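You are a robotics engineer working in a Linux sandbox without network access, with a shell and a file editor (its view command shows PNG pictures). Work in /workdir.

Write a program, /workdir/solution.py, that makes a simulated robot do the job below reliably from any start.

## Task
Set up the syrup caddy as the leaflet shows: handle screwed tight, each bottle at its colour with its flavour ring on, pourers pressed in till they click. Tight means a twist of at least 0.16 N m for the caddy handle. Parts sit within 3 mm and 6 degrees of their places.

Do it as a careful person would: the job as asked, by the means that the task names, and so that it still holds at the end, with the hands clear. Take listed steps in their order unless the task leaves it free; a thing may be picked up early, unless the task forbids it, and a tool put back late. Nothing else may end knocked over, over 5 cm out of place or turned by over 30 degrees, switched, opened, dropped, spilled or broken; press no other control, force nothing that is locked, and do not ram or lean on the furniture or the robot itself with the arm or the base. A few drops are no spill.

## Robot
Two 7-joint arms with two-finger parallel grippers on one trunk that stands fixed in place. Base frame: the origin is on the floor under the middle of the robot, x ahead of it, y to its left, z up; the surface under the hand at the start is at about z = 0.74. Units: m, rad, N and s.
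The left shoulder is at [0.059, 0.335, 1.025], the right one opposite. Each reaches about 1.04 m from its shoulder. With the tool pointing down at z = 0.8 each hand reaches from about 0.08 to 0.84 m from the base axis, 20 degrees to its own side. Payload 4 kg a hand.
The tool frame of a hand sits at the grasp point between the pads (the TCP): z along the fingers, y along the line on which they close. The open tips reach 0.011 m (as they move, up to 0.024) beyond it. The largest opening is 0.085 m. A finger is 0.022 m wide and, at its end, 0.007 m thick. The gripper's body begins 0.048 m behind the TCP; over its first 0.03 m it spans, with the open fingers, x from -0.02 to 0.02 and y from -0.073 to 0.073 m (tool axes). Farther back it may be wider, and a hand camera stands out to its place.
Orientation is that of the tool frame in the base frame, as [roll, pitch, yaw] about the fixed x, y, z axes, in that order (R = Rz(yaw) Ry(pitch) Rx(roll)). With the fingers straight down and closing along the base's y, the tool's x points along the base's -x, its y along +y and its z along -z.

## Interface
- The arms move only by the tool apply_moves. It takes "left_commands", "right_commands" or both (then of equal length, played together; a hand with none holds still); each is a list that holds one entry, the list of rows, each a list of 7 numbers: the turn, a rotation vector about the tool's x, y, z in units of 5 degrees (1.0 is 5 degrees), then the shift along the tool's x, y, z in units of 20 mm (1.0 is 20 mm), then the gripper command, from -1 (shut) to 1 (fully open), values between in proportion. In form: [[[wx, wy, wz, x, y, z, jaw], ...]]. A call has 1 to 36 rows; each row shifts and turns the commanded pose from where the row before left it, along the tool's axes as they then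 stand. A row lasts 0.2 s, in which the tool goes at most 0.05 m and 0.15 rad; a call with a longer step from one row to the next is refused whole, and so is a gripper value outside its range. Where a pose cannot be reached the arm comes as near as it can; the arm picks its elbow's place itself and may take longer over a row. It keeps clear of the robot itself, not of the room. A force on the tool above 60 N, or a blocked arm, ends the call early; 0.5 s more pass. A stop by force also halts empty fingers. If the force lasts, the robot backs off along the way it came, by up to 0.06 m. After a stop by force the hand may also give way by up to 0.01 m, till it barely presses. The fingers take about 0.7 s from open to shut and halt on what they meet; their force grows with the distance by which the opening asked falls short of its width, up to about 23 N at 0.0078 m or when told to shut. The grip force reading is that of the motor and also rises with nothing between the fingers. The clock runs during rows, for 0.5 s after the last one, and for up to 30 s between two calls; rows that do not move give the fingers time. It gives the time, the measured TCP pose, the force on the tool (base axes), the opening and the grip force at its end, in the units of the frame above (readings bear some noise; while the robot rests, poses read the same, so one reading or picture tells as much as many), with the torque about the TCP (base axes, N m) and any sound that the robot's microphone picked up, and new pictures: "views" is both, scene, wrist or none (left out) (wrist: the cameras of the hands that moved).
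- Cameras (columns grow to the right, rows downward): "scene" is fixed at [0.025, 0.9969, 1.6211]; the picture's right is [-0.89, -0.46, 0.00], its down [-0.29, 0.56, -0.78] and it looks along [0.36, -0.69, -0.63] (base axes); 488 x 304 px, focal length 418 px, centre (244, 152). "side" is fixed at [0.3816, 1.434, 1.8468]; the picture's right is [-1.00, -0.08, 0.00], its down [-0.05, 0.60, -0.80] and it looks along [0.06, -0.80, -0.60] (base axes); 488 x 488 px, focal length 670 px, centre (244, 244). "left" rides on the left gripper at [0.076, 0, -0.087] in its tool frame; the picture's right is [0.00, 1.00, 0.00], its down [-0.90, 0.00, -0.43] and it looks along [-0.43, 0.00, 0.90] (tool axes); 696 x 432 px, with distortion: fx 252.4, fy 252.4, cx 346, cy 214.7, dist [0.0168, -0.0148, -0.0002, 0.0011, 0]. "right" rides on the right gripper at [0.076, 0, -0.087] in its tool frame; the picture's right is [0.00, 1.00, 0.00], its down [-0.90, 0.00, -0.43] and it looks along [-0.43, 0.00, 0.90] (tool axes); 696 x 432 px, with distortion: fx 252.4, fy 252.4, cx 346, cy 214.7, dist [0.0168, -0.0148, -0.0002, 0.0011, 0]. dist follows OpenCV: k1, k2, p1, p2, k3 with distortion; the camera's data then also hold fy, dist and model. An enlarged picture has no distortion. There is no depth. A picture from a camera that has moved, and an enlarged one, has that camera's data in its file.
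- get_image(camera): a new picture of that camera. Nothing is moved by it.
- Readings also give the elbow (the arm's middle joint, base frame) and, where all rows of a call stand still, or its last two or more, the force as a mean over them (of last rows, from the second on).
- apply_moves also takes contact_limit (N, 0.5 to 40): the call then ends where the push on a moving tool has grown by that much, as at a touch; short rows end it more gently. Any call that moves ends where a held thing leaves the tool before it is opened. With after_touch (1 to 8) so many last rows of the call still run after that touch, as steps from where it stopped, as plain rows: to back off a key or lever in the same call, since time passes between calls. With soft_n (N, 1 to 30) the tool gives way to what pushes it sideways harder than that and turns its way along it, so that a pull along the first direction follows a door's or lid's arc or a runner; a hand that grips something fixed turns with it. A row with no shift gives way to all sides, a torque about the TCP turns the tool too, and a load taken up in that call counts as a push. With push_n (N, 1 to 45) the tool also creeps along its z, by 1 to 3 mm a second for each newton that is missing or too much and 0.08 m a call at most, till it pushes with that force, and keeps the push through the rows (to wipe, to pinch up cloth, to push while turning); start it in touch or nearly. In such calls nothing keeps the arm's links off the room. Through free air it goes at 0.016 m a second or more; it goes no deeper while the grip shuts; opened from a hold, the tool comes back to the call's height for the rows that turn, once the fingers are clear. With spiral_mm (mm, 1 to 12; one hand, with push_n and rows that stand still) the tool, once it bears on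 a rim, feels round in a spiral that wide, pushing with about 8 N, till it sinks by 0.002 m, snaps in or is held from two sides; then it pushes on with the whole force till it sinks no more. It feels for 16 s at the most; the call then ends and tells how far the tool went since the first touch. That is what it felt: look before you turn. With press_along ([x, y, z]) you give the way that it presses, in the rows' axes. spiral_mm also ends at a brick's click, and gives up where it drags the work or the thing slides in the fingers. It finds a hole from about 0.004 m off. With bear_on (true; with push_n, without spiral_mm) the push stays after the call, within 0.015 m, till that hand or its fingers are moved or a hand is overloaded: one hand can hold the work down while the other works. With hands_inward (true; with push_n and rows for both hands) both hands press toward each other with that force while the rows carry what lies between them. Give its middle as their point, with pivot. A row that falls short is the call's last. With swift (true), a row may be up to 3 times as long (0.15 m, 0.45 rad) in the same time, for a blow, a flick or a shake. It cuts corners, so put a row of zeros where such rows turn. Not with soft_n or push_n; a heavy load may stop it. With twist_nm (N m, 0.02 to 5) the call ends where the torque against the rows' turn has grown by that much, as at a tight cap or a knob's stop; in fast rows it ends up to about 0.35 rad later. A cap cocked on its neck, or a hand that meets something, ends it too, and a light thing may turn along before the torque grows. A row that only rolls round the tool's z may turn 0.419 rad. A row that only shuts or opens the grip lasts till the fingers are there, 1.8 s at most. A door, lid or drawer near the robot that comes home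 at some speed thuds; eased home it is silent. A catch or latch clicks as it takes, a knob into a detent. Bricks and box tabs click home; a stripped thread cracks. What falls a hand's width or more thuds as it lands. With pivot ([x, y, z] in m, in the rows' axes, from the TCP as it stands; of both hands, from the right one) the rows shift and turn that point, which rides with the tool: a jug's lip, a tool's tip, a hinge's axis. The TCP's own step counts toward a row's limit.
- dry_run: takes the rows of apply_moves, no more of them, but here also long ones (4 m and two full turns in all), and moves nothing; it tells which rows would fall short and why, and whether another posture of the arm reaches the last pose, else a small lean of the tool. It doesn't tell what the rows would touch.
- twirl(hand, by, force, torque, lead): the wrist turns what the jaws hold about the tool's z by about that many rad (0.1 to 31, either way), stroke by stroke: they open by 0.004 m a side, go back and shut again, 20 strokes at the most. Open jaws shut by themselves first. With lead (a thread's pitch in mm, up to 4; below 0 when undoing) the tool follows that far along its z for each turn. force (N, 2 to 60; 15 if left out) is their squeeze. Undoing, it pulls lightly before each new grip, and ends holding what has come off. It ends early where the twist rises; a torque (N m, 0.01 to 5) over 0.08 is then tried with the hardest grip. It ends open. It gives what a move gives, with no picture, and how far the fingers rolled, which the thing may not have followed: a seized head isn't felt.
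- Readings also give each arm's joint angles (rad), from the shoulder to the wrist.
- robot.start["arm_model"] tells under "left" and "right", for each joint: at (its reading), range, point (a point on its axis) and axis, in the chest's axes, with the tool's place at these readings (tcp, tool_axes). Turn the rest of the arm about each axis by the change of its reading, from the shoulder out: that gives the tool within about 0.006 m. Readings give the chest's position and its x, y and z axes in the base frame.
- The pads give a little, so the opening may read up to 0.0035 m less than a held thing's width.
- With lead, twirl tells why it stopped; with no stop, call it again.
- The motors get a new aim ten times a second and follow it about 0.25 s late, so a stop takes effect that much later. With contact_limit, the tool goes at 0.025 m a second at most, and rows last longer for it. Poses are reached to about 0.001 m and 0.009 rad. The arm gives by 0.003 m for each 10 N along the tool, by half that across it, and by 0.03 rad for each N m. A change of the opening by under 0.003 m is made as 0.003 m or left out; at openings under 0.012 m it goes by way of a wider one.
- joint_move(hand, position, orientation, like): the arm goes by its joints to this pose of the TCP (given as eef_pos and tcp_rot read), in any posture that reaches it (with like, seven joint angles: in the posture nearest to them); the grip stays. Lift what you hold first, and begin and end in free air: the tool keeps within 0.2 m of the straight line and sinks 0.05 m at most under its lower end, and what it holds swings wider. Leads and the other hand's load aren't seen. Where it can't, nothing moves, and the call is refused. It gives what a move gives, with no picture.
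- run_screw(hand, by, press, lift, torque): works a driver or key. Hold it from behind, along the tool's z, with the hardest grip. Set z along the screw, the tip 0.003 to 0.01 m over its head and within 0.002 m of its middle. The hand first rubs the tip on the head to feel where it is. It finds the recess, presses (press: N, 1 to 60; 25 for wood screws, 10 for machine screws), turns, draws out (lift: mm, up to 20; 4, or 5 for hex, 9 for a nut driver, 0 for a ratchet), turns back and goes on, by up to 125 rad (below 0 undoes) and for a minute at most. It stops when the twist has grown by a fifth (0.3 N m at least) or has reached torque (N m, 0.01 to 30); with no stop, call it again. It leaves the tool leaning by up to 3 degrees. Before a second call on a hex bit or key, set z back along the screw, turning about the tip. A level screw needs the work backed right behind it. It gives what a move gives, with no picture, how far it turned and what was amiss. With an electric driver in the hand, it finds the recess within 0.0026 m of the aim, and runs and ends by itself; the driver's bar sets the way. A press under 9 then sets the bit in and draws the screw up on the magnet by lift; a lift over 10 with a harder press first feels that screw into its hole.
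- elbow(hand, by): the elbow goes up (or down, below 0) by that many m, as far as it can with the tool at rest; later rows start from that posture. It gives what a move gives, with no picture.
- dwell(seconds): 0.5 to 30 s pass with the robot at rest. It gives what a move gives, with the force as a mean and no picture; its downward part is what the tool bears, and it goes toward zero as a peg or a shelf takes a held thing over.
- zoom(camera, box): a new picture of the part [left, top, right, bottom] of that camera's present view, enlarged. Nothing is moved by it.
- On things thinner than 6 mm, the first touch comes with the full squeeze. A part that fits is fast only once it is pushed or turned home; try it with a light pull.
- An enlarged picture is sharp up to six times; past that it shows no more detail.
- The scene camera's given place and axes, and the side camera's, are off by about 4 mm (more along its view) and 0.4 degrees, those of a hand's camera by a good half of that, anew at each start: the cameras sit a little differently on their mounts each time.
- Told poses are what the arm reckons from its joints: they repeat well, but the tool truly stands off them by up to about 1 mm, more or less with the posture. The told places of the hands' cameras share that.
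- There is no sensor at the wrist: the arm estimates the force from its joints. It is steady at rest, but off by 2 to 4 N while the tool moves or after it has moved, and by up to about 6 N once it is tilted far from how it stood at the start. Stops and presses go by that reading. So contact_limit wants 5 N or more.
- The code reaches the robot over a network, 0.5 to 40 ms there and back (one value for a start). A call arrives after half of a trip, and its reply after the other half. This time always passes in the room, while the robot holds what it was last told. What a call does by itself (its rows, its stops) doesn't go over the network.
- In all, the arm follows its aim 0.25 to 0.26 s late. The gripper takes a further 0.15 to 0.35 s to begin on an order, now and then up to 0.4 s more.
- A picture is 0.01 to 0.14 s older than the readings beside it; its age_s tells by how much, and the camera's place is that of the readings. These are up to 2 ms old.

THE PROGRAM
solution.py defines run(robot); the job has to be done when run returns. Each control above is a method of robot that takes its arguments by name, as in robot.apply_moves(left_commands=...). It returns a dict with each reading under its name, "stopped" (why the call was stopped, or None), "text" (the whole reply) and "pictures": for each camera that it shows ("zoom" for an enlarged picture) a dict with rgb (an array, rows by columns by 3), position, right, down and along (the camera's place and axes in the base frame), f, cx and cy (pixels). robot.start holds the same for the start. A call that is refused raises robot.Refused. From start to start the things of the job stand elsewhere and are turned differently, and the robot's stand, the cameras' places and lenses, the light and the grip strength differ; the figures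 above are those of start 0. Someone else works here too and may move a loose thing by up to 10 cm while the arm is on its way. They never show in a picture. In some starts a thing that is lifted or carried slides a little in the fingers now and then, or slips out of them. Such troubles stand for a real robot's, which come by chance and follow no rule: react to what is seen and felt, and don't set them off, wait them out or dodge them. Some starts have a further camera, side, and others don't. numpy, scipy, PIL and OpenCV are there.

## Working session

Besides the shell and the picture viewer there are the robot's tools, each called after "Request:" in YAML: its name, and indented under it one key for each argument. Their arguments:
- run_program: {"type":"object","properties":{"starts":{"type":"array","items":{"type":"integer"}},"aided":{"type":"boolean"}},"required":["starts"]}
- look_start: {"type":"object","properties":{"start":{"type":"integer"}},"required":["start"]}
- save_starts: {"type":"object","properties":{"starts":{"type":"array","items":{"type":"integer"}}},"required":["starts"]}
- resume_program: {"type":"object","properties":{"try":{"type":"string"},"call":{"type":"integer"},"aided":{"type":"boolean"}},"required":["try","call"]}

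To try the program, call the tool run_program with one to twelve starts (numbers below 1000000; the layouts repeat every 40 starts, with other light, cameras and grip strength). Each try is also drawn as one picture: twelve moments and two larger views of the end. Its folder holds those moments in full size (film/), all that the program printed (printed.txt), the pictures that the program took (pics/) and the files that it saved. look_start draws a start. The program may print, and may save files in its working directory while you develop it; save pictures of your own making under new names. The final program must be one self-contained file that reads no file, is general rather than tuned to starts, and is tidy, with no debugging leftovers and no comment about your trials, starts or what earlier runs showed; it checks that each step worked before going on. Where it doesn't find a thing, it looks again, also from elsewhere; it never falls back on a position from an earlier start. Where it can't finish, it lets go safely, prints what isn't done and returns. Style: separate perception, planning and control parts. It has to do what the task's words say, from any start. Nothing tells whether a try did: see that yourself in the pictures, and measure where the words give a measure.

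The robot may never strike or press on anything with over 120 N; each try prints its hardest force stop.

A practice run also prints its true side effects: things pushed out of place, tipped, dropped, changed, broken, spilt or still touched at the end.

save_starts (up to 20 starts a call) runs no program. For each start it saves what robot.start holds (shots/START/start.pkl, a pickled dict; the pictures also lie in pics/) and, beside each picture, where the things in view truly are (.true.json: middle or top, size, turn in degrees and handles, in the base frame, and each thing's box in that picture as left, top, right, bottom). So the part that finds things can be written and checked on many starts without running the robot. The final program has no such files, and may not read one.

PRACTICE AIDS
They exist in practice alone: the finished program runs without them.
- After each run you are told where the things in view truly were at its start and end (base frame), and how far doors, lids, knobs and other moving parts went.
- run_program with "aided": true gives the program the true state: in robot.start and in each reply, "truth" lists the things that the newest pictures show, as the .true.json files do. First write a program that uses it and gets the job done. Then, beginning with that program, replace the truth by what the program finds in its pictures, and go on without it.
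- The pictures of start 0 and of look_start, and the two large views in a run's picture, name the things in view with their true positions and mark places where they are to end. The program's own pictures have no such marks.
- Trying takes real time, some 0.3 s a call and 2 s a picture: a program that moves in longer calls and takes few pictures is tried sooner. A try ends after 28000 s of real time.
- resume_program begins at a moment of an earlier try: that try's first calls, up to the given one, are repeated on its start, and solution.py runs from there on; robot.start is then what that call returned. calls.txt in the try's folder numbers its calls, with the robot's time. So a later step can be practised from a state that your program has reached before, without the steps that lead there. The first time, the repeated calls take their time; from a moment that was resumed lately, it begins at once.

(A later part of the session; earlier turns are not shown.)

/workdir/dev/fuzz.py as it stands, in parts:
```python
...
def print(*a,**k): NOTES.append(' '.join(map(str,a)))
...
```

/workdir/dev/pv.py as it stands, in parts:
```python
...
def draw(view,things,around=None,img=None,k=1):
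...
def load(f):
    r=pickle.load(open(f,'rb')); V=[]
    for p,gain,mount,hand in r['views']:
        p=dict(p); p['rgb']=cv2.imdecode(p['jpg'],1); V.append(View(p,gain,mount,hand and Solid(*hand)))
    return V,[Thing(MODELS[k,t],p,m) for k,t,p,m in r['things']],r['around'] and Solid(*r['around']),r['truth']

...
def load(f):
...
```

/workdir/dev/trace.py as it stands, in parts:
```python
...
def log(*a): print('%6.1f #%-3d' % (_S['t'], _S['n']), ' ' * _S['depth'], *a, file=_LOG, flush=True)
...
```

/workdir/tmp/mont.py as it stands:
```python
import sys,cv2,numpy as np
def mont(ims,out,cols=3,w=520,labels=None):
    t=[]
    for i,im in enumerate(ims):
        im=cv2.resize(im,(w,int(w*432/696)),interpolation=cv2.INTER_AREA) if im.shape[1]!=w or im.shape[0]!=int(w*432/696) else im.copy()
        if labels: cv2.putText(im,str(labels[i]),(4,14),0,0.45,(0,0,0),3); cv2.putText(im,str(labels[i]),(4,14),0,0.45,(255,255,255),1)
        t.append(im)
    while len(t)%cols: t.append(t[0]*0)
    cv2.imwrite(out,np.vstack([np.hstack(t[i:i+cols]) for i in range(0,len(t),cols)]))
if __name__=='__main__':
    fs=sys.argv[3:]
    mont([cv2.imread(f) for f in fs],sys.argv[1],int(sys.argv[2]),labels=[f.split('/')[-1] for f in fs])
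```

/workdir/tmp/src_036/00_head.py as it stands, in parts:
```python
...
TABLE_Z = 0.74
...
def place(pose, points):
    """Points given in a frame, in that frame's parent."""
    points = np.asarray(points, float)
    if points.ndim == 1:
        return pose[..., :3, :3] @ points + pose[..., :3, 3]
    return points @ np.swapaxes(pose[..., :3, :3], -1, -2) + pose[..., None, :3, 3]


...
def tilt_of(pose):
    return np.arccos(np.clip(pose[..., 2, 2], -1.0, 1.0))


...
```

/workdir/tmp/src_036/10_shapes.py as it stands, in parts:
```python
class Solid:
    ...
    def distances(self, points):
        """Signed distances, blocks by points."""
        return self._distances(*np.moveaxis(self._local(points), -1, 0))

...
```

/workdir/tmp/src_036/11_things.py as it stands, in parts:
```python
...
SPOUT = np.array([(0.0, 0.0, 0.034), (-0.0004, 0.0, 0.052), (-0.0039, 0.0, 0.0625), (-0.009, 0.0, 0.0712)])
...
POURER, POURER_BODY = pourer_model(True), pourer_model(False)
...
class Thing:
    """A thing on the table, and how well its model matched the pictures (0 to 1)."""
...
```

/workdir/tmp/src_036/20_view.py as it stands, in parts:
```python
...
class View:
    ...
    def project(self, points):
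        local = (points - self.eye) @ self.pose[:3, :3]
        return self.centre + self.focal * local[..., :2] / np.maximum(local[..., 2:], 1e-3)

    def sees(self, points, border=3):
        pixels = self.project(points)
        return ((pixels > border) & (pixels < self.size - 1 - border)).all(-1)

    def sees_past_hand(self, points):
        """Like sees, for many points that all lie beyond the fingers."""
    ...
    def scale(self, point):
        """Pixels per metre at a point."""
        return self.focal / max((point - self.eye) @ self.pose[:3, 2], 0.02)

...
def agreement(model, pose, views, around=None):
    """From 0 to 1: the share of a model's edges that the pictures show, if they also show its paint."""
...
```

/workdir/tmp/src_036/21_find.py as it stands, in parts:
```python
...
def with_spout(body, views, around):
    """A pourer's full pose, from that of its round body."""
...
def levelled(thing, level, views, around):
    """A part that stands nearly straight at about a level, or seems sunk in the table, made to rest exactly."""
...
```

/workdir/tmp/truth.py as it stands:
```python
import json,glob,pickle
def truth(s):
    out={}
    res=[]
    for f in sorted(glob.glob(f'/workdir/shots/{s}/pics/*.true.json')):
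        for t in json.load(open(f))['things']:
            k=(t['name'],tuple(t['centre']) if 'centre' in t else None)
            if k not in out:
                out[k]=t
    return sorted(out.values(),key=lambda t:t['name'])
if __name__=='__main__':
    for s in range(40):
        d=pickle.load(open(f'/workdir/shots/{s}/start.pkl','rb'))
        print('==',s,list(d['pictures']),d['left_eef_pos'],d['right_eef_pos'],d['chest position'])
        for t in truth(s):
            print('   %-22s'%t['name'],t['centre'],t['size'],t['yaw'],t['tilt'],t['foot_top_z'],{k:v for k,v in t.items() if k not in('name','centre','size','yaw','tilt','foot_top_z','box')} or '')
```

```bash
cd /workdir; for s in 216 222; do echo "== $s"; grep -n "pourer 4\|pourer [0-9] pourer\|TROUBLE\|REFUSED\|MOVED\|> _survey\|> _review\|refound" runs/036_start$s/log.txt | cut -c1-190 | head -60; done
```

```text
== 216
5:   2.5 #4     > _survey 
18:  89.4 #26    = refound pourer/bla m0.25 [ 0.5278 -0.1529  0.7477] t125 h-173 ERR[-171.2  -46.9  -28.3] t0 y85 
19:  99.3 #28    = refound pourer/bla m0.32 [ 0.5655 -0.1507  0.7562] t88 h2 ERR[-133.5  -44.7  -19.8] t0 y85 (1.3s)
20:  99.3 #28    = _close_look pourer 4 pourer/bla m0.32 [ 0.5655 -0.1507  0.7562] t88 h2 ERR[-133.5  -44.7  -19.8] t0 y85 (2.2s)
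21:  99.3 #28    = _leads pourer 4 0.56 [ 0.544 -0.155  0.756] t124 ; 0.36 [ 0.562 -0.275  0.756] t93 (2.1s)
22: 115.9 #32    = refound pourer/bla m0.28 [ 0.5642 -0.1532  0.7532] t91 h-6 ERR[-134.8  -47.2  -22.8] t0 y85 
23: 119.1 #34    = refound pourer/bla m0.36 [ 0.5512 -0.1757  0.7513] t114 h-92 ERR[-46.8 146.3 -24.7] t0 y48 (1.3s)
24: 119.1 #34    = _close_look pourer 4 pourer/bla m0.36 [ 0.5512 -0.1757  0.7513] t114 h-92 ERR[-46.8 146.3 -24.7] t0 y48 (2.0s)
25: 139.0 #38    = refound pourer/bla m0.15 [ 0.5661 -0.2864  0.7556] t94 h-66 ERR[-31.9  35.6 -20.4] t0 y48 
26: 139.0 #38    = _close_look pourer 4 pourer/bla m0.15 [ 0.5661 -0.2864  0.7556] t94 h-66 ERR[-31.9  35.6 -20.4] t0 y48 
28: 154.9 #42    = _leads pourer 4 0.46 [ 0.552 -0.154  0.762] t94 ; 0.38 [ 0.553 -0.268  0.763] t10 (1.7s)
29: 170.3 #46    = refound pourer/bla m0.37 [ 0.5407 -0.1329  0.7476] t114 h123 ERR[-158.3  -26.9  -28.4] t0 y85 
30: 173.7 #48    = refound pourer/bla m0.23 [ 0.5324 -0.1406  0.7563] t86 h156 ERR[-166.6  -34.6  -19.7] t0 y85 
31: 173.7 #48    = _close_look pourer 4 pourer/bla m0.23 [ 0.5324 -0.1406  0.7563] t86 h156 ERR[-166.6  -34.6  -19.7] t0 y85 (1.8s)
32: 194.5 #52    = refound pourer/bla m0.36 [ 0.5752 -0.2726  0.7528] t91 h-1 ERR[-22.8  49.4 -23.2] t0 y48 
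33: 198.1 #54    = refound pourer/bla m0.32 [ 0.5764 -0.2714  0.7524] t90 h-2 ERR[-21.6  50.6 -23.6] t0 y48 
34: 198.1 #54    = _close_look pourer 4 pourer/bla m0.32 [ 0.5764 -0.2714  0.7524] t90 h-2 ERR[-21.6  50.6 -23.6] t0 y48 (1.7s)
35: 198.1 #54    > _survey 
38: 234.2 #80    = _leads pourer 4 0.46 [0.558 0.722 0.755] t113 ; 0.42 [ 0.554 -0.154  0.757] t92 ; 0.37 [ 0.564 -0.273  0.757] t95 (3.3s)
39: 255.3 #85    = refound pourer/bla m0.28 [0.5687 0.7435 0.7521] t112 h57 ERR[-130.3  849.5  -23.9] t0 y85 
40: 258.7 #87    = refound pourer/bla m0.17 [0.5706 0.7429 0.7507] t112 h56 ERR[-128.4  848.9  -25.3] t0 y85 
41: 258.7 #87    = _close_look pourer 4 pourer/bla m0.17 [0.5706 0.7429 0.7507] t112 h56 ERR[-128.4  848.9  -25.3] t0 y85 
43: 270.8 #92    = refound pourer/bla m0.28 [ 0.5688 -0.1572  0.7615] t66 h-12 ERR[-130.2  -51.2  -14.5] t0 y85 
44: 277.8 #94    = refound pourer/bla m0.27 [ 0.554  -0.1674  0.7523] t109 h-86 ERR[-145.   -61.4  -23.7] t0 y85 
45: 277.8 #94    = _close_look pourer 4 pourer/bla m0.27 [ 0.554  -0.1674  0.7523] t109 h-86 ERR[-145.   -61.4  -23.7] t0 y85 (1.3s)
46: 292.1 #98    = refound pourer/bla m0.20 [ 0.5759 -0.2761  0.7709] t64 h-7 ERR[-22.1  45.9  -5.1] t0 y48 
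47: 292.1 #98    = _close_look pourer 4 pourer/bla m0.20 [ 0.5759 -0.2761  0.7709] t64 h-7 ERR[-22.1  45.9  -5.1] t0 y48 
48: 292.1 #98    > _survey 
51: 347.9 #123   = _leads pourer 4 0.51 [ 0.543 -0.157  0.757] t118 ; 0.30 [ 0.559 -0.272  0.756] t116 ; 0.28 [0.564 0.733 0.755] t109 (3.4s)
52: 365.9 #127   = refound pourer/bla m0.29 [ 0.5649 -0.1526  0.7529] t89 h-3 ERR[-134.1  -46.6  -23.1] t0 y85 
53: 369.2 #129   = refound pourer/bla m0.34 [ 0.5506 -0.1753  0.7514] t113 h-90 ERR[-47.4 146.7 -24.6] t0 y48 
54: 369.2 #129   = _close_look pourer 4 pourer/bla m0.34 [ 0.5506 -0.1753  0.7514] t113 h-90 ERR[-47.4 146.7 -24.6] t0 y48 (1.4s)
55: 388.3 #133   = refound pourer/bla m0.14 [ 0.5406 -0.2734  0.7562] t92 h-178 ERR[-57.4  48.6 -19.8] t0 y48 
56: 388.3 #133   = _close_look pourer 4 pourer/bla m0.14 [ 0.5406 -0.2734  0.7562] t92 h-178 ERR[-57.4  48.6 -19.8] t0 y48 
57: 406.8 #138   = refound pourer/bla m0.18 [0.5384 0.7354 0.7513] t111 h-180 ERR[-160.6  841.4  -24.7] t0 y85 
58: 406.8 #138   = _close_look pourer 4 pourer/bla m0.18 [0.5384 0.7354 0.7513] t111 h-180 ERR[-160.6  841.4  -24.7] t0 y85 
73:    pourer 1 pourer/bla m0.84 [ 0.7836 -0.24    0.7483] t116 h-29 ERR[ 0.6 -3.  -1.7] t115 y-36
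74:    pourer 2 pourer/bla m0.83 [ 0.5988 -0.3234  0.776 ] t1 h1 ERR[ 0.8 -1.4  0. ] t0 y48
75:    pourer 3 pourer/bla m0.70 [ 0.7    -0.109   0.7754] t2 h-1 ERR[ 1.  -3.  -0.6] t0 y85
76:    pourer 4 pourer/bla m0.56 [ 0.5324 -0.1562  0.7486] t124 h-172 ERR[-166.6  -50.2  -27.4] t0 y85 (88.6s)
315:1093.0 #441   = _close_look pourer 2 pourer/bla m0.91 [ 0.5982 -0.3227  0.7765] t0 h48 ERR[ 0.2 -0.7  0.5] t0 y48 
334:1145.4 #467   = _close_look pourer 2 pourer/bla m0.94 [0.5866 0.1388 0.8969] t0 h51 ERR[-0.4 -1.2  1.9] t0 y52 (1.1s)
343:1182.5 #484   = _close_look pourer 2 pourer/bla m0.94 [0.589  0.1391 0.8946] t0 h1 ERR[ 1.  -0.9 -0.4] t0 y1 
345:1205.6 #488   = _close_look pourer 3 pourer/bla m0.94 [ 0.7003 -0.1075  0.776 ] t0 h84 ERR[ 1.3 -1.5 -0. ] t0 y85 
368:1268.6 #518   = _close_look pourer 3 pourer/bla m0.95 [0.5878 0.0585 0.8964] t0 h100 ERR[ 0.8 -1.5  1.4] t0 y101 
376:1300.4 #536   = _close_look pourer 3 pourer/bla m0.95 [0.5882 0.0594 0.8966] t0 h40 ERR[ 0.2 -1.6  1.6] t0 y41 
386:1337.8 #555   = _close_look pourer 3 pourer/bla m0.94 [0.5889 0.0602 0.8948] t0 h0 ERR[ 0.9 -0.8 -0.2] t0 y1 
388:1355.1 #559   = refound pourer/bla m0.00 [ 0.5294 -0.1257  0.7551] t90 h86 ERR[ -58.6 -186.7 -139.9] t0 y1 
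389:1355.1 #559   = _close_look pourer 4 pourer/bla m0.00 [ 0.5294 -0.1257  0.7551] t90 h86 ERR[ -58.6 -186.7 -139.9] t0 y1 (1.0s)
392:1361.8 #563   = _leads pourer 4  
393:1361.8 #563   > _survey 
396:1415.6 #588   = _leads pourer 4 0.31 [0.51  0.705 0.754] t90 ; 0.29 [0.57  0.748 0.756] t68 (3.0s)
397:1436.4 #593   = refound pourer/bla m0.16 [0.4988 0.7096 0.7479] t115 h177 ERR[ -89.2  569.6 -147.1] t0 y1 
398:1436.4 #593   = _close_look pourer 4 pourer/bla m0.16 [0.4988 0.7096 0.7479] t115 h177 ERR[ -89.2  569.6 -147.1] t0 y1 
399:1444.1 #597   = refound pourer/bla m0.22 [0.5738 0.7301 0.7628] t66 h-48 ERR[ -14.2  590.1 -132.2] t0 y1 
400:1447.5 #599   = refound pourer/bla m0.17 [0.5732 0.7302 0.7634] t65 h-48 ERR[ -14.8  590.2 -131.6] t0 y1 
401:1447.5 #599   = _close_look pourer 4 pourer/bla m0.17 [0.5732 0.7302 0.7634] t65 h-48 ERR[ -14.8  590.2 -131.6] t0 y1 (1.4s)
402:1447.5 #599   > _survey 
406:1488.0 #625   = _leads pourer 4 0.44 [0.558 0.722 0.756] t115 ; 0.38 [ 0.763 -0.229  0.773] t3 (3.5s)
407:1509.8 #630   = refound pourer/bla m0.26 [0.5759 0.7126 0.7507] t114 h-65 ERR[ -12.1  572.6 -144.3] t0 y1 
== 222
5:   2.5 #4     > _survey 
18:  91.0 #26    = _close_look pourer 3 pourer/bla m0.87 [ 0.8083 -0.2001  0.7755] t0 h-96 ERR[ 0.3 -0.1 -0.5] t1 y-89 
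19:  99.0 #30    = refound pourer/bla m0.23 [ 0.584  -0.0653  0.7548] t94 h-86 ERR[-121.   -38.3  -32.2] t0 y-72 
20: 101.8 #32    = refound pourer/bla m0.27 [ 0.6017 -0.0479  0.7585] t111 h29 ERR[-103.3  -20.9  -28.5] t0 y-72 
21: 101.8 #32    = _close_look pourer 4 pourer/bla m0.27 [ 0.6017 -0.0479  0.7585] t111 h29 ERR[-103.3  -20.9  -28.5] t0 y-72 (1.6s)
22: 101.8 #32    = _leads pourer 4 0.55 [ 0.784 -0.206  0.755] t123 ; 0.41 [ 0.587 -0.055  0.756] t95 (2.2s)
23: 128.6 #36    = _close_look pourer 4 pourer/bla m0.74 [ 0.7916 -0.1955  0.7503] t108 h38 ERR[ 0.6 -0.5 -1.7] t107 y36 
38:    pourer 1 pourer/bla m0.82 [ 0.7194 -0.1004  0.7875] t3 h-0 ERR[ 0.4 -0.4 -0.5] t0 y-6
39:    pourer 2 pourer/bla m0.77 [ 0.7054 -0.0273  0.7863] t0 h-5 ERR[ 0.4 -0.3 -0.7] t0 y-72
40:    pourer 3 pourer/bla m0.87 [ 0.8083 -0.2001  0.7755] t0 h-96 ERR[ 0.3 -0.1 -0.5] t1 y-89
41:    pourer 4 pourer/bla m0.74 [ 0.7916 -0.1955  0.7503] t108 h38 ERR[ 0.6 -0.5 -1.7] t107 y36 (61.8s)
266: 791.5 #314   = _close_look pourer 2 pourer/bla m0.92 [ 0.7049 -0.0275  0.7872] t0 h-72 ERR[-0.1 -0.5  0.2] t0 y-72 (1.1s)
293: 860.9 #344   = _close_look pourer 2 pourer/bla m0.94 [0.6359 0.1897 0.8955] t0 h-1 ERR[-0.1 -0.3  0.5] t0 y-1 
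295: 884.0 #348   = _close_look pourer 1 pourer/bla m0.96 [ 0.7192 -0.0999  0.7879] t0 h-7 ERR[ 0.2  0.1 -0.1] t0 y-6 (1.0s)
320: 949.7 #378   = _close_look pourer 1 pourer/bla m0.95 [0.6384 0.1099 0.8938] t0 h0 ERR[ 1.4 -0.1 -1.2] t0 y0 (1.0s)
322: 975.0 #382   = _close_look pourer 3 pourer/bla m0.92 [ 0.8082 -0.2001  0.7755] t0 h-97 ERR[ 0.2 -0.1 -0.5] t1 y-89 
342:1042.1 #409   = _close_look pourer 3 pourer/bla m0.94 [0.6365 0.2458 0.895 ] t0 h5 ERR[-0.5 -0.2  0. ] t0 y5 (1.1s)
351:1081.6 #424   = _close_look pourer 3 pourer/bla m0.94 [0.6364 0.2459 0.8954] t0 h-0 ERR[-0.6 -0.1  0.4] t0 y0 (1.1s)
353:1102.3 #428   = _close_look pourer 4 pourer/bla m0.37 [ 0.7915 -0.1941  0.7502] t115 h35 ERR[-0.5 -0.1  0.2] t115 y34 
355:1116.9 #432   = _leads pourer 4 0.83 [ 0.781 -0.202  0.756] t116 
356:1129.3 #436   = _close_look pourer 4 pourer/bla m0.39 [ 0.7912 -0.1939  0.7505] t115 h35 ERR[-0.8  0.1  0.5] t115 y34 
357:1129.3 #436   > _survey 
360:1177.7 #461   = _leads pourer 4 0.75 [ 0.783 -0.202  0.753] t114 ; 0.25 [0.562 0.764 0.755] t111 ; 0.22 [0.631 0.239 0.781] t0 (4.0s)
361:1208.9 #465   = _close_look pourer 4 pourer/bla m0.25 [ 0.7925 -0.1949  0.7484] t116 h35 ERR[ 0.5 -0.9 -1.6] t115 y34 
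362:1228.7 #470   = refound pourer/bla m0.17 [0.5675 0.7643 0.7506] t108 h61 ERR[ -69.5  518.3 -144.4] t0 y0 
363:1228.7 #470   = _close_look pourer 4 pourer/bla m0.17 [0.5675 0.7643 0.7506] t108 h61 ERR[ -69.5  518.3 -144.4] t0 y0 
365:1241.9 #475   = refound pourer/bla m0.17 [0.6254 0.2464 0.7958] t7 h-0 ERR[-11.6   0.4 -99.2] t0 y0 
366:1241.9 #475   = _close_look pourer 4 pourer/bla m0.17 [0.6254 0.2464 0.7958] t7 h-0 ERR[-11.6   0.4 -99.2] t0 y0 
367:1241.9 #475   > _survey 
372:1299.1 #501   = _leads pourer 4 0.81 [ 0.783 -0.204  0.751] t115 ; 0.27 [0.611 0.781 0.755] t110 (3.5s)
373:1319.1 #505   = _close_look pourer 4 pourer/bla m0.25 [ 0.7928 -0.1952  0.748 ] t116 h35 ERR[ 0.8 -1.2 -2. ] t115 y34 
374:1339.6 #510   = refound pourer/bla m0.27 [0.6272 0.7922 0.7618] t63 h46 ERR[  -9.8  546.2 -133.2] t0 y0 
375:1345.2 #512   = refound pourer/bla m0.19 [0.6158 0.7642 0.7759] t2 h0 ERR[ -21.2  518.2 -119.1] t0 y0 
376:1345.2 #512   = _close_look pourer 4 pourer/bla m0.19 [0.6158 0.7642 0.7759] t2 h0 ERR[ -21.2  518.2 -119.1] t0 y0 (1.4s)
377:1345.2 #512   !! TROUBLE in _advance the pourer 4 was not found
382:1348.4 #513  > _review 
404:1408.2 #527   = _close_look pourer 2 pourer/bla m0.95 [0.6363 0.19   0.8951] t0 h-1 ERR[0.3 0.  0.1] t0 y-1 
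406:1429.0 #531   = _close_look pourer 4 pourer/bla m0.36 [ 0.7915 -0.194   0.7509] t115 h35 ERR[-0.5 -0.   0.9] t115 y34 
408:1443.3 #535   = _leads pourer 4 0.85 [ 0.781 -0.202  0.756] t116 
409:1455.6 #539   = _close_look pourer 4 pourer/bla m0.46 [ 0.7915 -0.1938  0.7509] t115 h35 ERR[-0.5  0.2  0.9] t115 y34 
412:1455.6 #539   > pick pourer 4
427:1503.0 #563   = _close_look pourer 4 pourer/bla m0.87 [ 0.4585 -0.0296  0.7532] t90 h179 ERR[ 1.5 -0.6 -1.8] t90 y179 
429:1503.0 #563   > pick pourer 4
456:1561.1 #594   = _close_look pourer 4 pourer/bla m0.95 [0.6385 0.0552 0.8947] t0 h0 ERR[ 1.5  0.2 -0.3] t0 y0 
457:1561.1 #594  > _review 
```

```bash
cd /workdir; for d in runs/036_start*; do echo "$(basename $d) $(awk '/> _screw_tight/{f=1} f&&/followed handle/{print} /twirl/{f=0}' $d/log.txt | sed -E 's/.*followed handle.bro (m\S+).*ERR(\[.*\]) t.* d(\[.*\]).*/\1 E\2/' | tr '\n' ' ') $(grep twist_nm $d/log.txt | sed -E 's/.*(row [0-9]+).*/\1/' | tr '\n' ' ')"; done; sed -n '/> _screw_tight/,/bottle mint/p' runs/036_start214/log.txt | cut -c1-200; grep "followed caddy" runs/036_start214/log.txt | head -5 | cut -c1-150
```

```text
036_start212 m0.82 E[0.5 1.  2.3] m0.76 E[-0.1  0.7  2.3]  row 6 row 3 
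036_start213 m0.79 E[0.6 0.3 1. ] m0.74 E[0.4 0.2 1. ]  row 3 row 10 
036_start214 m0.79 E[-0.9  2.5  2.7] m0.67 E[-0.8  2.2  2.7]  row 3 row 4 
036_start215 m0.78 E[1.6 0.9 0.9] m0.73 E[1.3 0.7 0.9]  row 5 row 3 
036_start216 m0.81 E[ 1.1 -0.5  0.1] m0.75 E[ 1.1 -0.2  0.1]  row 17 row 2 
036_start217 m0.75 E[-0.9  0.2  3.4] m0.61 E[-1.5  0.1  3.4]   311.0 #72     . apply l {'push_n': 15, 'twist_nm': 0.32} [ 0.5364 -0.0003  0.9111] F [-2.2, 2.9, 13.0] Tz 0.12 w 0.0314 28.7  row 4 
036_start218 m0.81 E[0.3 2.2 0.9] m0.77 E[0.4 2.4 0.9]  row 10 row 7 
036_start219 m0.76 E[-1.2  0.2  0.5] m0.69 E[-1.   0.3  0.5]  row 6 row 4 
036_start220 m0.78 E[0.1 0.1 1.6] m0.76 E[0.2 0.  1.6]  row 17 row 2 
036_start221 m0.81 E[0.2 0.7 0.6] m0.73 E[0.1 0.5 0.7]  row 11 row 3 
036_start222 m0.79 E[0.4 0.7 0.9] m0.72 E[0.3 0.6 0.9]  row 10 row 3 
036_start223 m0.74 E[0.6 0.3 0.3] m0.70 E[0.4 0.3 0.4]  row 6 row 3 
 252.1 #160   > _screw_tight 
 252.1 #160    = twisting left h0.143 at [0.537 0.008 0.922] lean 0 cam-0.0 out [0.    0.    0.058] by 0 
 260.4 #163    = followed handle/bro m0.79 [0.5351 0.0085 0.8467] t1 h0 ERR[-0.9  2.5  2.7] t0 y-42 d[-1.   0.2 -0. ] 
 262.1 #164    . apply l {'contact_limit': 9} [0.5364 0.0079 0.952 ] F [0.4, 0.2, -0.3] Tz 0.12 w 0.0427 0.1 
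 262.1 #165    = followed handle/bro m0.67 [0.5352 0.0082 0.8467] t1 h0 ERR[-0.8  2.2  2.7] t0 y-42 d[ 0.2 -0.3  0. ] 
 264.0 #166    . apply l {'contact_limit': 7} [0.5352 0.0082 0.9215] F [-0.8, 0.1, -1.2] Tz 0.03 w 0.0427 0.2 
 329.4 #168    . twirl l {'torque': 0.12} [0.5358 0.0062 0.9196] F [0.5, -0.5, -0.8] Tz -0.09 w 0.0476 0.0 fingers rolled: 15.01 | strokes: 6
 394.6 #169    . twirl l {'torque': 0.12} [0.5354 0.0064 0.9183] F [-1.1, -0.6, 0.0] Tz -0.02 w 0.0473 0.1 fingers rolled: 9.652 | strokes: 6 | stopped: the twist at the wrist rose to the torque asked
 406.8 #170    . twirl l {'torque': 0.12} [0.5354 0.0065 0.9184] F [-1.4, -0.2, -1.7] Tz -0.11 w 0.0473 0.0 fingers rolled: 0.0 | strokes: 2 | stopped: the twist at the wrist rose to the torque asked 
 409.0 #172    . apply l {'push_n': 15, 'twist_nm': 0.32} [0.5356 0.0063 0.9181] F [-0.9, 0.3, -0.5] Tz -0.1 w 0.0308 25.9 stopped in row 3 (left hand): the torque grew by the amount asked
 411.1 #173    . apply l {'push_n': 15, 'twist_nm': 0.32} [0.5357 0.0062 0.9178] F [-1.5, 0.3, 1.0] Tz -0.16 w 0.0308 25.5 stopped in row 4 (left hand): the torque grew by the amount asked
 413.7 #176   = followed handle/bro m0.78 [0.5342 0.0091 0.8398] t0 h0 ERR[-1.8  3.1 -0.2] t0 y-30 d[-2.1  1.1  0. ] 
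 413.7 #176   = _shows_seated False 
 413.7 #176  > _advance =================== handle None
 421.9 #181   = _close_look handle handle/bro m0.79 [0.5355 0.007  0.8424] t0 h-1 ERR[-0.5  1.   2.4] t0 y-30 (1.7s)
 421.9 #181  > _advance =================== bottle mint
  33.5 #22     = followed caddy/lab m0.93 [0.5318 0.0017 0.7617] t0 h0 d[0.2 0.1 0. ] 
 109.7 #43     = followed caddy/lab m0.96 [0.5299 0.0032 0.7617] t0 h0 ERR[-0.1  3.2 -0.3] t0 y0 d[-1.9  1.5 -0. ] 
 111.8 #46     = followed caddy/lab m0.95 [0.5299 0.0033 0.7617] t0 h0 ERR[-0.1  3.3 -0.3] t0 y0 d[0.  0.1 0. ] 
 139.8 #67     = followed caddy/lab m0.96 [0.5305 0.0041 0.7618] t0 h0 ERR[ 0.5  2.1 -0.2] t0 y0 d[0.6 0.9 0.1] 
 142.0 #70     = followed caddy/lab m0.96 [0.5305 0.0041 0.7616] t0 h0 ERR[ 0.5  2.1 -0.4] t0 y0 d[-0.  -0.  -0.1] 
```

```bash
cd /workdir; export OMP_NUM_THREADS=1 OPENBLAS_NUM_THREADS=1
cat > tmp/t81.py <<'EOF'
exec(open('/workdir/dev/pv.py').read())
rows=[]
for n in ('428','465','036'):
    V,T,A,tr=load(f'/workdir/runs/036_start222/fits/{n}_refound.pkl')
    b=Thing(POURER_BODY,T[1].pose,T[1].match); l=levelled(b,TABLE_Z,V,A); r=with_spout(l,V,A)
    cl=lambda t:A.distances(place(t.pose,t.model.skin)).min()
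    print(n,'body %.2f clr %.4f t%.0f'%(b.match,cl(b),np.degrees(tilt_of(b.pose))),'spout %.2f agree %.2f clr %.4f'%(r.match,agreement(POURER,r.pose,V,A),cl(r)),'spout end',place(r.pose,SPOUT[3]))
    rows.append(np.hstack([cv2.resize(draw(v,[(r.model,r.pose)],A),(480,298)) for v in V[:2]]))
cv2.imwrite('/workdir/tmp/v.png',np.vstack(rows))
EOF
python3 tmp/t81.py; sed -n '/> _advance =================== handle/,/> _screw_tight/p' runs/036_start214/log.txt | cut -c1-190 | head -75
```

```text
428 body 0.88 clr 0.0005 t115 spout 0.36 agree 0.80 clr -0.0095 spout end [ 0.8213 -0.1837  0.7325]
465 body 0.89 clr -0.0014 t116 spout 0.25 agree 0.84 clr -0.0146 spout end [ 0.8201 -0.1837  0.7273]
036 body 0.86 clr -0.0012 t107 spout 0.70 agree 0.83 clr -0.0055 spout end [ 0.8228 -0.1822  0.7367]
  33.5 #22   > _advance =================== handle None
  33.5 #22    = route 2 legs 
  83.4 #28    = _close_look handle handle/bro m0.81 [0.576  0.2681 0.8312] t0 h6 ERR[1.  0.1 0.2] t0 y0 (2.9s)
  83.4 #28    = transfer left h0.143 at [0.576 0.268 0.906] lean 0 cam-0.0 out [0.   0.   0.05] -> caddy [0.539 0.002 0.76 ] 
  83.4 #28    > pick handle
  98.4 #31     . apply l {'contact_limit': 9} [0.5761 0.268  0.9482] F [0.5, 0.8, -1.0] Tz -0.12 w 0.043 0.1 
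  98.4 #32     = followed handle/bro m0.81 [0.5737 0.271  0.8313] t0 h6 ERR[-1.3  3.   0.3] t0 y0 d[-2.1  2.8  0. ] 
 102.2 #35     . apply l {'contact_limit': 7} [0.5743 0.2709 0.9062] F [-0.6, 0.5, 0.1] Tz -0.13 w 0.043 0.0 
 104.9 #38     = fit_held handle/bro m0.76 [0.5733 0.2709 0.8736] t0 h6 ERR[-0.7  2.9  0.6] t0 y0 d[-0.1  0.4 -0.1] 0.1deg 
 104.9 #38    > put 
 104.9 #38     = placing left h0.143 at [0.539 0.002 0.915] lean 0 cam+0.0 out [0.    0.    0.054] 
 104.9 #38     = route 3 legs 
 109.7 #42     = fit_held handle/bro m0.64 [0.5385 0.0009 0.8931] t0 h-40 ERR[0.5 2.9 0.1] t0 y-46 d[ 0.7  0.3 -0.1] 0.2deg 
 109.7 #43     = followed caddy/lab m0.96 [0.5299 0.0032 0.7617] t0 h0 ERR[-0.1  3.2 -0.3] t0 y0 d[-1.9  1.5 -0. ] 
 111.8 #44     . apply l {'contact_limit': 9} [0.5379 0.0034 0.9407] F [-0.9, 1.8, -0.4] Tz 0.12 w 0.0308 25.5 
 111.8 #45     = fit_held handle/bro m0.61 [0.5371 0.0032 0.8659] t0 h-40 ERR[ 1.1  2.2 -0.1] t0 y-46 d[0.3 0.1 0. ] 0.1deg 
 111.8 #46     = followed caddy/lab m0.95 [0.5299 0.0033 0.7617] t0 h0 ERR[-0.1  3.3 -0.3] t0 y0 d[0.  0.1 0. ] 
 113.4 #47     . apply l {'contact_limit': 7} [0.5368 0.0034 0.9329] F [-0.1, -0.2, -1.1] Tz -0.05 w 0.0308 26.0 
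 116.3 #48     . apply l {'contact_limit': 7} [0.5383 0.0025 0.9192] F [0.4, 0.2, -0.1] Tz -0.07 w 0.0308 25.6 stopped in row 12 (left hand): touch
 117.8 #49     . apply l {'contact_limit': 7} [0.5382 0.0025 0.9192] F [0.2, 1.0, -1.3] Tz -0.18 w 0.0308 25.7 stopped in row 5 (left hand): touch
 117.8 #49     = _lower 4.7 mm 
 120.0 #51   > _advance =================== handle None
 127.0 #56    = _close_look handle handle/bro m0.79 [0.537  0.0013 0.8468] t0 h-40 ERR[-0.   1.3  2.8] t0 y-46 (1.6s)
 127.0 #56    = transfer left h0.143 at [0.537 0.001 0.922] lean 0 cam-0.0 out [0.   0.   0.05] -> caddy [0.537 0.003 0.76 ] 
 127.0 #56    > pick handle
 132.8 #59     . apply l {'contact_limit': 9} [0.536  0.0013 0.9635] F [-0.6, 1.0, -0.7] Tz 0.11 w 0.043 0.0 
 132.8 #60     = followed handle/bro m0.81 [0.5374 0.0014 0.8468] t1 h-40 ERR[0.4 1.4 2.8] t0 y-46 d[ 0.3 -0.1 -0. ] 
 135.2 #61     . apply l {'contact_limit': 7} [0.5374 0.0012 0.9222] F [-1.7, -0.3, -0.6] Tz -0.06 w 0.043 0.1 
 138.4 #64     = fit_held handle/bro m0.63 [0.5376 0.0021 0.8884] t1 h-40 ERR[0.6 1.1 1.4] t0 y-46 d[-0.2  1.   0.9] 0.3deg 
 138.4 #64    > put 
 138.4 #64     = placing left h0.143 at [0.538 0.003 0.916] lean 0 cam-0.0 out [0.    0.    0.054] 
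 139.8 #66     = fit_held handle/bro m0.68 [0.5375 0.0032 0.8935] t0 h-40 ERR[0.5 1.2 1.5] t0 y-46 d[ 0.  -0.   0.1] 0.0deg 
 139.8 #67     = followed caddy/lab m0.96 [0.5305 0.0041 0.7618] t0 h0 ERR[ 0.5  2.1 -0.2] t0 y0 d[0.6 0.9 0.1] 
 142.0 #68     . apply l {'contact_limit': 9} [0.5379 0.004  0.9422] F [-2.6, -0.3, -2.8] Tz 0.01 w 0.0311 25.2 
 142.0 #69     = fit_held handle/bro m0.79 [0.5366 0.0038 0.8656] t0 h-40 ERR[0.6 0.8 1.6] t1 y-46 d[-0.3  0.1  0. ] 0.1deg 
 142.0 #70     = followed caddy/lab m0.96 [0.5305 0.0041 0.7616] t0 h0 ERR[ 0.5  2.1 -0.4] t0 y0 d[-0.  -0.  -0.1] 
 143.6 #71     . apply l {'contact_limit': 7} [0.5388 0.0038 0.934 ] F [-1.3, -0.6, -0.1] Tz 0.0 w 0.0311 25.1 
 144.3 #72     . apply l {'contact_limit': 7} [0.5387 0.0038 0.9349] F [-1.2, -0.7, 0.0] Tz -0.02 w 0.0311 25.7 
 145.0 #73     . apply l {'contact_limit': 7} [0.5382 0.0025 0.9346] F [-1.0, 0.9, -0.3] Tz 0.0 w 0.0311 25.2 
 145.8 #74     . apply l {'contact_limit': 7} [0.5378 0.0036 0.9339] F [-2.9, 0.4, -0.1] Tz -0.05 w 0.0311 25.6 
 148.3 #75     . apply l {'contact_limit': 7} [0.5377 0.0024 0.9223] F [-1.0, 1.8, 0.1] Tz 0.05 w 0.0311 25.1 stopped in row 10 (left hand): touch
 149.8 #76     . apply l {'contact_limit': 7} [0.5377 0.0025 0.9223] F [-1.0, 0.9, -0.3] Tz 0.03 w 0.0311 25.3 stopped in row 5 (left hand): touch
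 149.8 #76     = _lower 6.1 mm 
 152.0 #78   > _advance =================== handle None
 159.2 #83    = _close_look handle handle/bro m0.79 [0.5368 0.0028 0.847 ] t0 h-49 ERR[-0.2  0.8  3. ] t0 y-46 (1.6s)
 159.2 #83    = transfer left h0.143 at [0.536 0.003 0.922] lean 0 cam-0.0 out [0.   0.   0.05] -> caddy [0.538 0.004 0.76 ] 
 159.2 #83    > pick handle
 165.0 #86     . apply l {'contact_limit': 9} [0.5362 0.0029 0.9642] F [0.0, -0.3, -2.0] Tz -0.06 w 0.043 0.0 
 165.0 #87     = followed handle/bro m0.75 [0.5372 0.0028 0.847 ] t1 h-49 ERR[0.2 0.8 3. ] t0 y-46 d[ 0.5 -0.2  0. ] 
 167.4 #88     . apply l {'contact_limit': 7} [0.5369 0.0018 0.9214] F [-0.7, -0.6, 0.2] Tz 0.07 w 0.043 0.1 
 170.5 #91     = fit_held handle/bro m0.63 [0.537  0.0031 0.8881] t1 h-49 ERR[-0.   1.1  2.1] t0 y-46 d[ 0.3 -0.   1.2] 0.1deg 
 170.5 #91    > put 
 170.5 #91     = placing left h0.143 at [0.538 0.004 0.916] lean 0 cam+0.0 out [0.    0.    0.054] 
 171.9 #93     = fit_held handle/bro m0.73 [0.5377 0.0051 0.8923] t0 h-50 ERR[0.7 1.1 1.3] t1 y-47 d[-0.3  0.8  0.6] 0.3deg 
 171.9 #94     = followed caddy/lab m0.95 [0.5303 0.0041 0.7618] t0 h0 ERR[ 1.3  1.1 -0.2] t0 y0 d[-0.2 -0.   0.1] 
 174.1 #95     . apply l {'contact_limit': 9} [0.5379 0.0028 0.9429] F [-0.4, 0.4, -1.2] Tz -0.02 w 0.0315 25.9 
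 174.1 #96     = fit_held handle/bro m0.74 [0.5376 0.0028 0.8669] t0 h-50 ERR[0.6 0.8 1.9] t1 y-47 d[-0.3 -0.8 -0.5] 0.3deg 
 174.1 #97     = followed caddy/lab m0.97 [0.5302 0.0048 0.7615] t0 h0 ERR[ 1.2  1.8 -0.5] t0 y0 d[-0.1  0.6 -0.2] 
 175.7 #98     . apply l {'contact_limit': 7} [0.5377 0.0052 0.9338] F [-0.5, -0.3, -1.8] Tz -0.07 w 0.0315 25.6 
 176.4 #99     . apply l {'contact_limit': 7} [0.5369 0.0048 0.9337] F [-0.2, -0.2, -2.3] Tz -0.08 w 0.0315 25.9 
 178.9 #100    . apply l {'contact_limit': 7} [0.5366 0.0034 0.9219] F [-1.6, 0.5, 0.4] Tz -0.04 w 0.0315 26.4 stopped in row 9 (left hand): touch
 180.3 #101    . apply l {'contact_limit': 7} [0.5366 0.0035 0.9219] F [-1.8, 0.1, 0.1] Tz -0.01 w 0.0315 26.3 stopped in row 5 (left hand): touch
 180.3 #101    = _lower 6.4 mm 
 182.5 #103  > _advance =================== handle None
 190.0 #108   = _close_look handle handle/bro m0.77 [0.5361 0.004  0.8467] t1 h-54 ERR[0.1 1.  2.7] t0 y-47 (1.4s)
 190.0 #108   = transfer left h0.143 at [0.535 0.004 0.922] lean 1 cam-0.0 out [0.   0.   0.05] -> caddy [0.537 0.005 0.76 ] 
 190.0 #108   > pick handle
 195.6 #111    . apply l {'contact_limit': 9} [0.536  0.0042 0.9639] F [0.4, 0.8, -1.5] Tz 0.03 w 0.0427 0.1 
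 195.6 #112    = followed handle/bro m0.78 [0.5365 0.0041 0.8468] t1 h-54 ERR[0.5 1.1 2.8] t0 y-47 d[ 0.4 -0.2  0. ] 
 198.0 #113    . apply l {'contact_limit': 7} [0.5358 0.0031 0.9216] F [-0.8, 0.7, 0.0] Tz 0.04 w 0.0427 0.0 
 201.2 #116    = fit_held handle/bro m0.72 [0.5363 0.0042 0.8889] t1 h-54 ERR[0.3 1.2 1.9] t0 y-47 d[-0.4  1.5  0.3] 0.5deg 
 201.2 #116   > put 
 201.2 #116    = placing left h0.143 at [0.537 0.004 0.915] lean 1 cam+0.0 out [0.    0.    0.054] 
 202.6 #118    = fit_held handle/bro m0.64 [0.5372 0.0051 0.8931] t0 h-50 ERR[0.2 1.1 2.1] t1 y-43 d[-0.2 -0.   0.1] 0.1deg 
 202.6 #119    = followed caddy/lab m0.97 [0.53   0.0066 0.7616] t0 h0 ERR[ 1.   2.6 -0.4] t0 y0 d[-0.2  1.8  0.1] 
```

View /workdir/tmp/v.png

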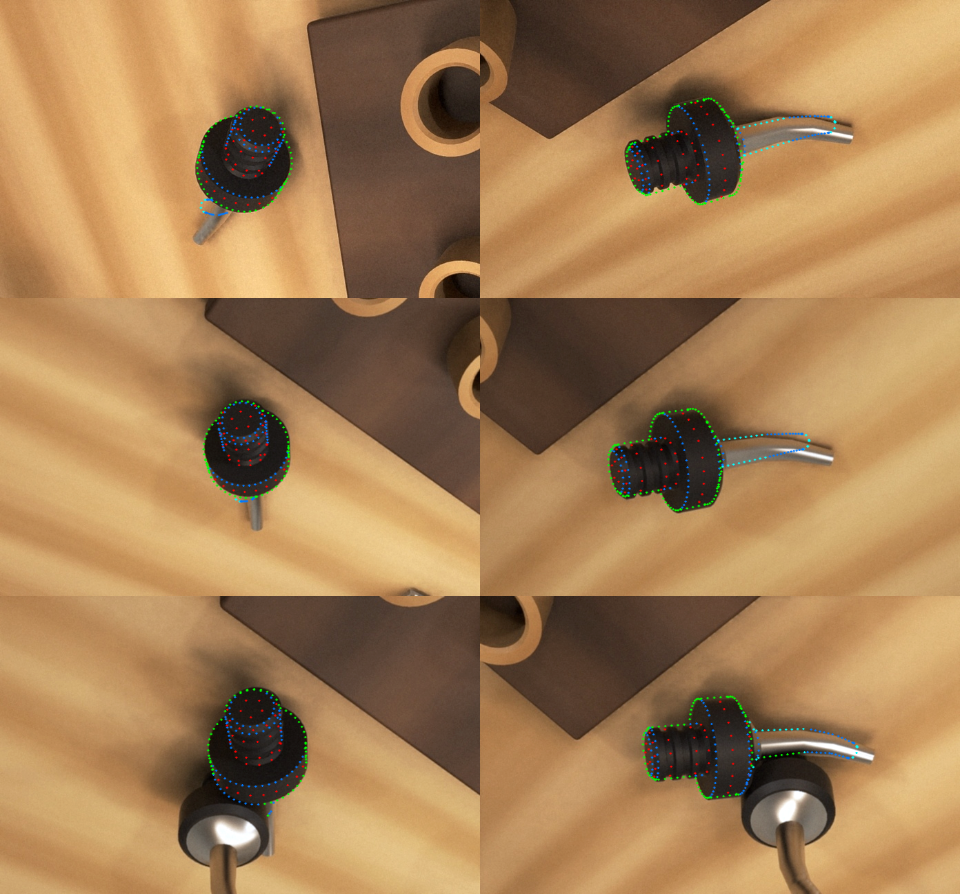

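```bash
cd /workdir; export OMP_NUM_THREADS=1 OPENBLAS_NUM_THREADS=1
cat > tmp/t82.py <<'EOF'
import glob,re,collections,numpy as np
low=collections.defaultdict(list); picks=[]
for f in sorted(glob.glob('/workdir/runs/0[23]*_start*/log.txt')):
    run=f.split('/')[3]
    if run[:3]<'027': continue
    kind=None; tab=False; n=0
    for l in open(f):
        m=re.search(r'> _advance =+ (\w+)',l)
        if m: kind=m[1]
        if '> _move_off' in l: kind=None
        if '= transfer' in l: tab='TABLE' in l
        if '> set_down' in l: tab=True
        if '> pick handle' in l: n+=1
        m=re.search(r'_lower (\S+) mm',l)
        if m and kind and not tab: low[kind].append(float(m[1]))
    picks.append(n)
for k,v in low.items(): v=np.sort(v); print(k,len(v),v[:4],np.percentile(v,[25,50,75]),v[-14:])
print(collections.Counter(picks))
EOF
python3 tmp/t82.py
cat > tmp/t83.py <<'EOF'
exec(open('/workdir/dev/pv.py').read())
V,T,A,tr=load('/workdir/runs/036_start216/fits/022_survey.pkl')
p=np.array([0.782,-0.173,0.765]); tiles=[]
for i,v in enumerate(V):
    if v.sees(p):
        u=v.project(p); print(i,u.round(),v.sees_past_hand(p[None]),v.size,round(v.scale(p)))
        img=cv2.copyMakeBorder(draw(v,[]),120,120,120,120,0); x,y=u.astype(int); tiles.append(img[y:y+240,x:x+240])
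cv2.imwrite('/workdir/tmp/v.png',np.hstack(tiles))
EOF
ls runs/036_start216/fits | grep survey; python3 tmp/t83.py; sed -n 6,17p runs/036_start216/log.txt | cut -c1-260
```

```text
handle 115 [-5.1 -0.4  1.3  2.1] [4.   4.4  5.15] [ 8.4  8.8 10.8 10.8 11.6 12.3 12.6 12.6 13.5 13.9 14.  14.1 14.4 14.5]
bottle 391 [-3.6 -3.1 -3.1 -2.5] [-1.3 -0.9 -0.5] [ 0.4  0.5  0.6  0.6  0.6  1.7  2.5 17.5 23.8 24.9 28.6 29.  29.2 29.2]
ring 386 [-4.2 -3.4 -3.4 -3.2] [-1.6   -1.2   -0.925] [ 0.5  0.8  0.8  1.2  1.4  2.3  3.6  3.9 17.9 23.8 26.9 26.9 29.2 30.4]
pourer 467 [-4.7 -3.1 -2.9 -2.7] [-0.8  -0.3   1.25] [17.8 18.1 18.6 18.7 19.  19.9 20.8 21.2 21.9 22.1 22.1 22.2 22.3 22.6]
Counter({1: 89, 2: 5, 0: 1, 4: 1, 5: 1})
022_survey.pkl
080_survey.pkl
123_survey.pkl
588_survey.pkl
625_survey.pkl
719_survey.pkl
5 [346. 355.] [ True] [696 434] 881
6 [420. 255.] [ True] [696 434] 969
7 [481. 403.] [False] [696 434] 855
  51.1 #22     = followed caddy/lab m0.92 [0.5813 0.0989 0.7615] t0 h-0 d[-0.1 -0.2 -0.1] 
  51.1 #22    = _survey 8 (1.0s)
  51.1 #22    = _leads handle 0.75 [0.637 0.36  0.894] t0 ; 0.38 [0.548 0.09  0.773] t85 ; 0.25 [ 0.609 -0.015  0.754] t85 ; 0.23 [0.609 0.213 0.755] t89 (16.5s)
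  51.1 #22    = _leads grape ring 0.91 [ 0.553 -0.154  0.757] t1 ; 0.48 [0.685 0.295 0.77 ] t149 ; 0.39 [0.551 0.195 0.757] t88 ; 0.29 [0.695 0.302 0.747] t2 (3.7s)
  51.1 #22    = _leads mint ring 0.95 [ 0.563 -0.273  0.758] t5 ; 0.25 [0.471 0.516 0.757] t166 (3.2s)
  51.1 #22    = _leads lemon ring 0.95 [ 0.62  -0.121  0.758] t11 ; 0.43 [0.55  0.062 0.761] t78 ; 0.41 [0.691 0.433 0.771] t153 ; 0.28 [0.719 0.428 0.771] t82 (3.2s)
  51.1 #22    = _leads cherry ring 0.95 [ 0.518 -0.214  0.759] t1 ; 0.48 [0.549 0.001 0.759] t101 ; 0.40 [0.482 0.337 0.76 ] t90 (3.2s)
  51.1 #22    = _leads grape bottle 0.72 [0.685 0.293 0.797] t0 ; 0.31 [ 0.552 -0.156  0.788] t2 ; 0.26 [0.866 0.149 0.799] t92 (5.0s)
  51.1 #22    = _leads mint bottle 0.80 [0.478 0.508 0.76 ] t90 ; 0.33 [0.869 0.133 0.799] t89 ; 0.20 [ 0.567 -0.278  0.786] t5 (3.9s)
  51.1 #22    = _leads lemon bottle 0.76 [0.689 0.432 0.797] t1 ; 0.31 [ 0.62  -0.121  0.787] t3 ; 0.26 [0.558 0.064 0.779] t96 ; 0.20 [0.841 0.112 0.8  ] t91 (4.9s)
  51.1 #22    = _leads cherry bottle 0.84 [0.482 0.339 0.787] t0 ; 0.45 [ 0.855 -0.079  0.798] t93 ; 0.33 [ 0.518 -0.21   0.787] t2 (4.2s)
  51.1 #22    = _leads pourer 1 0.84 [ 0.773 -0.234  0.754] t116 ; 0.83 [ 0.599 -0.323  0.762] t1 ; 0.70 [ 0.7   -0.109  0.761] t2 ; 0.56 [ 0.544 -0.155  0.756] t124 ; 0.36 [ 0.562 -0.275  0.756] t93 (6.8s)
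```

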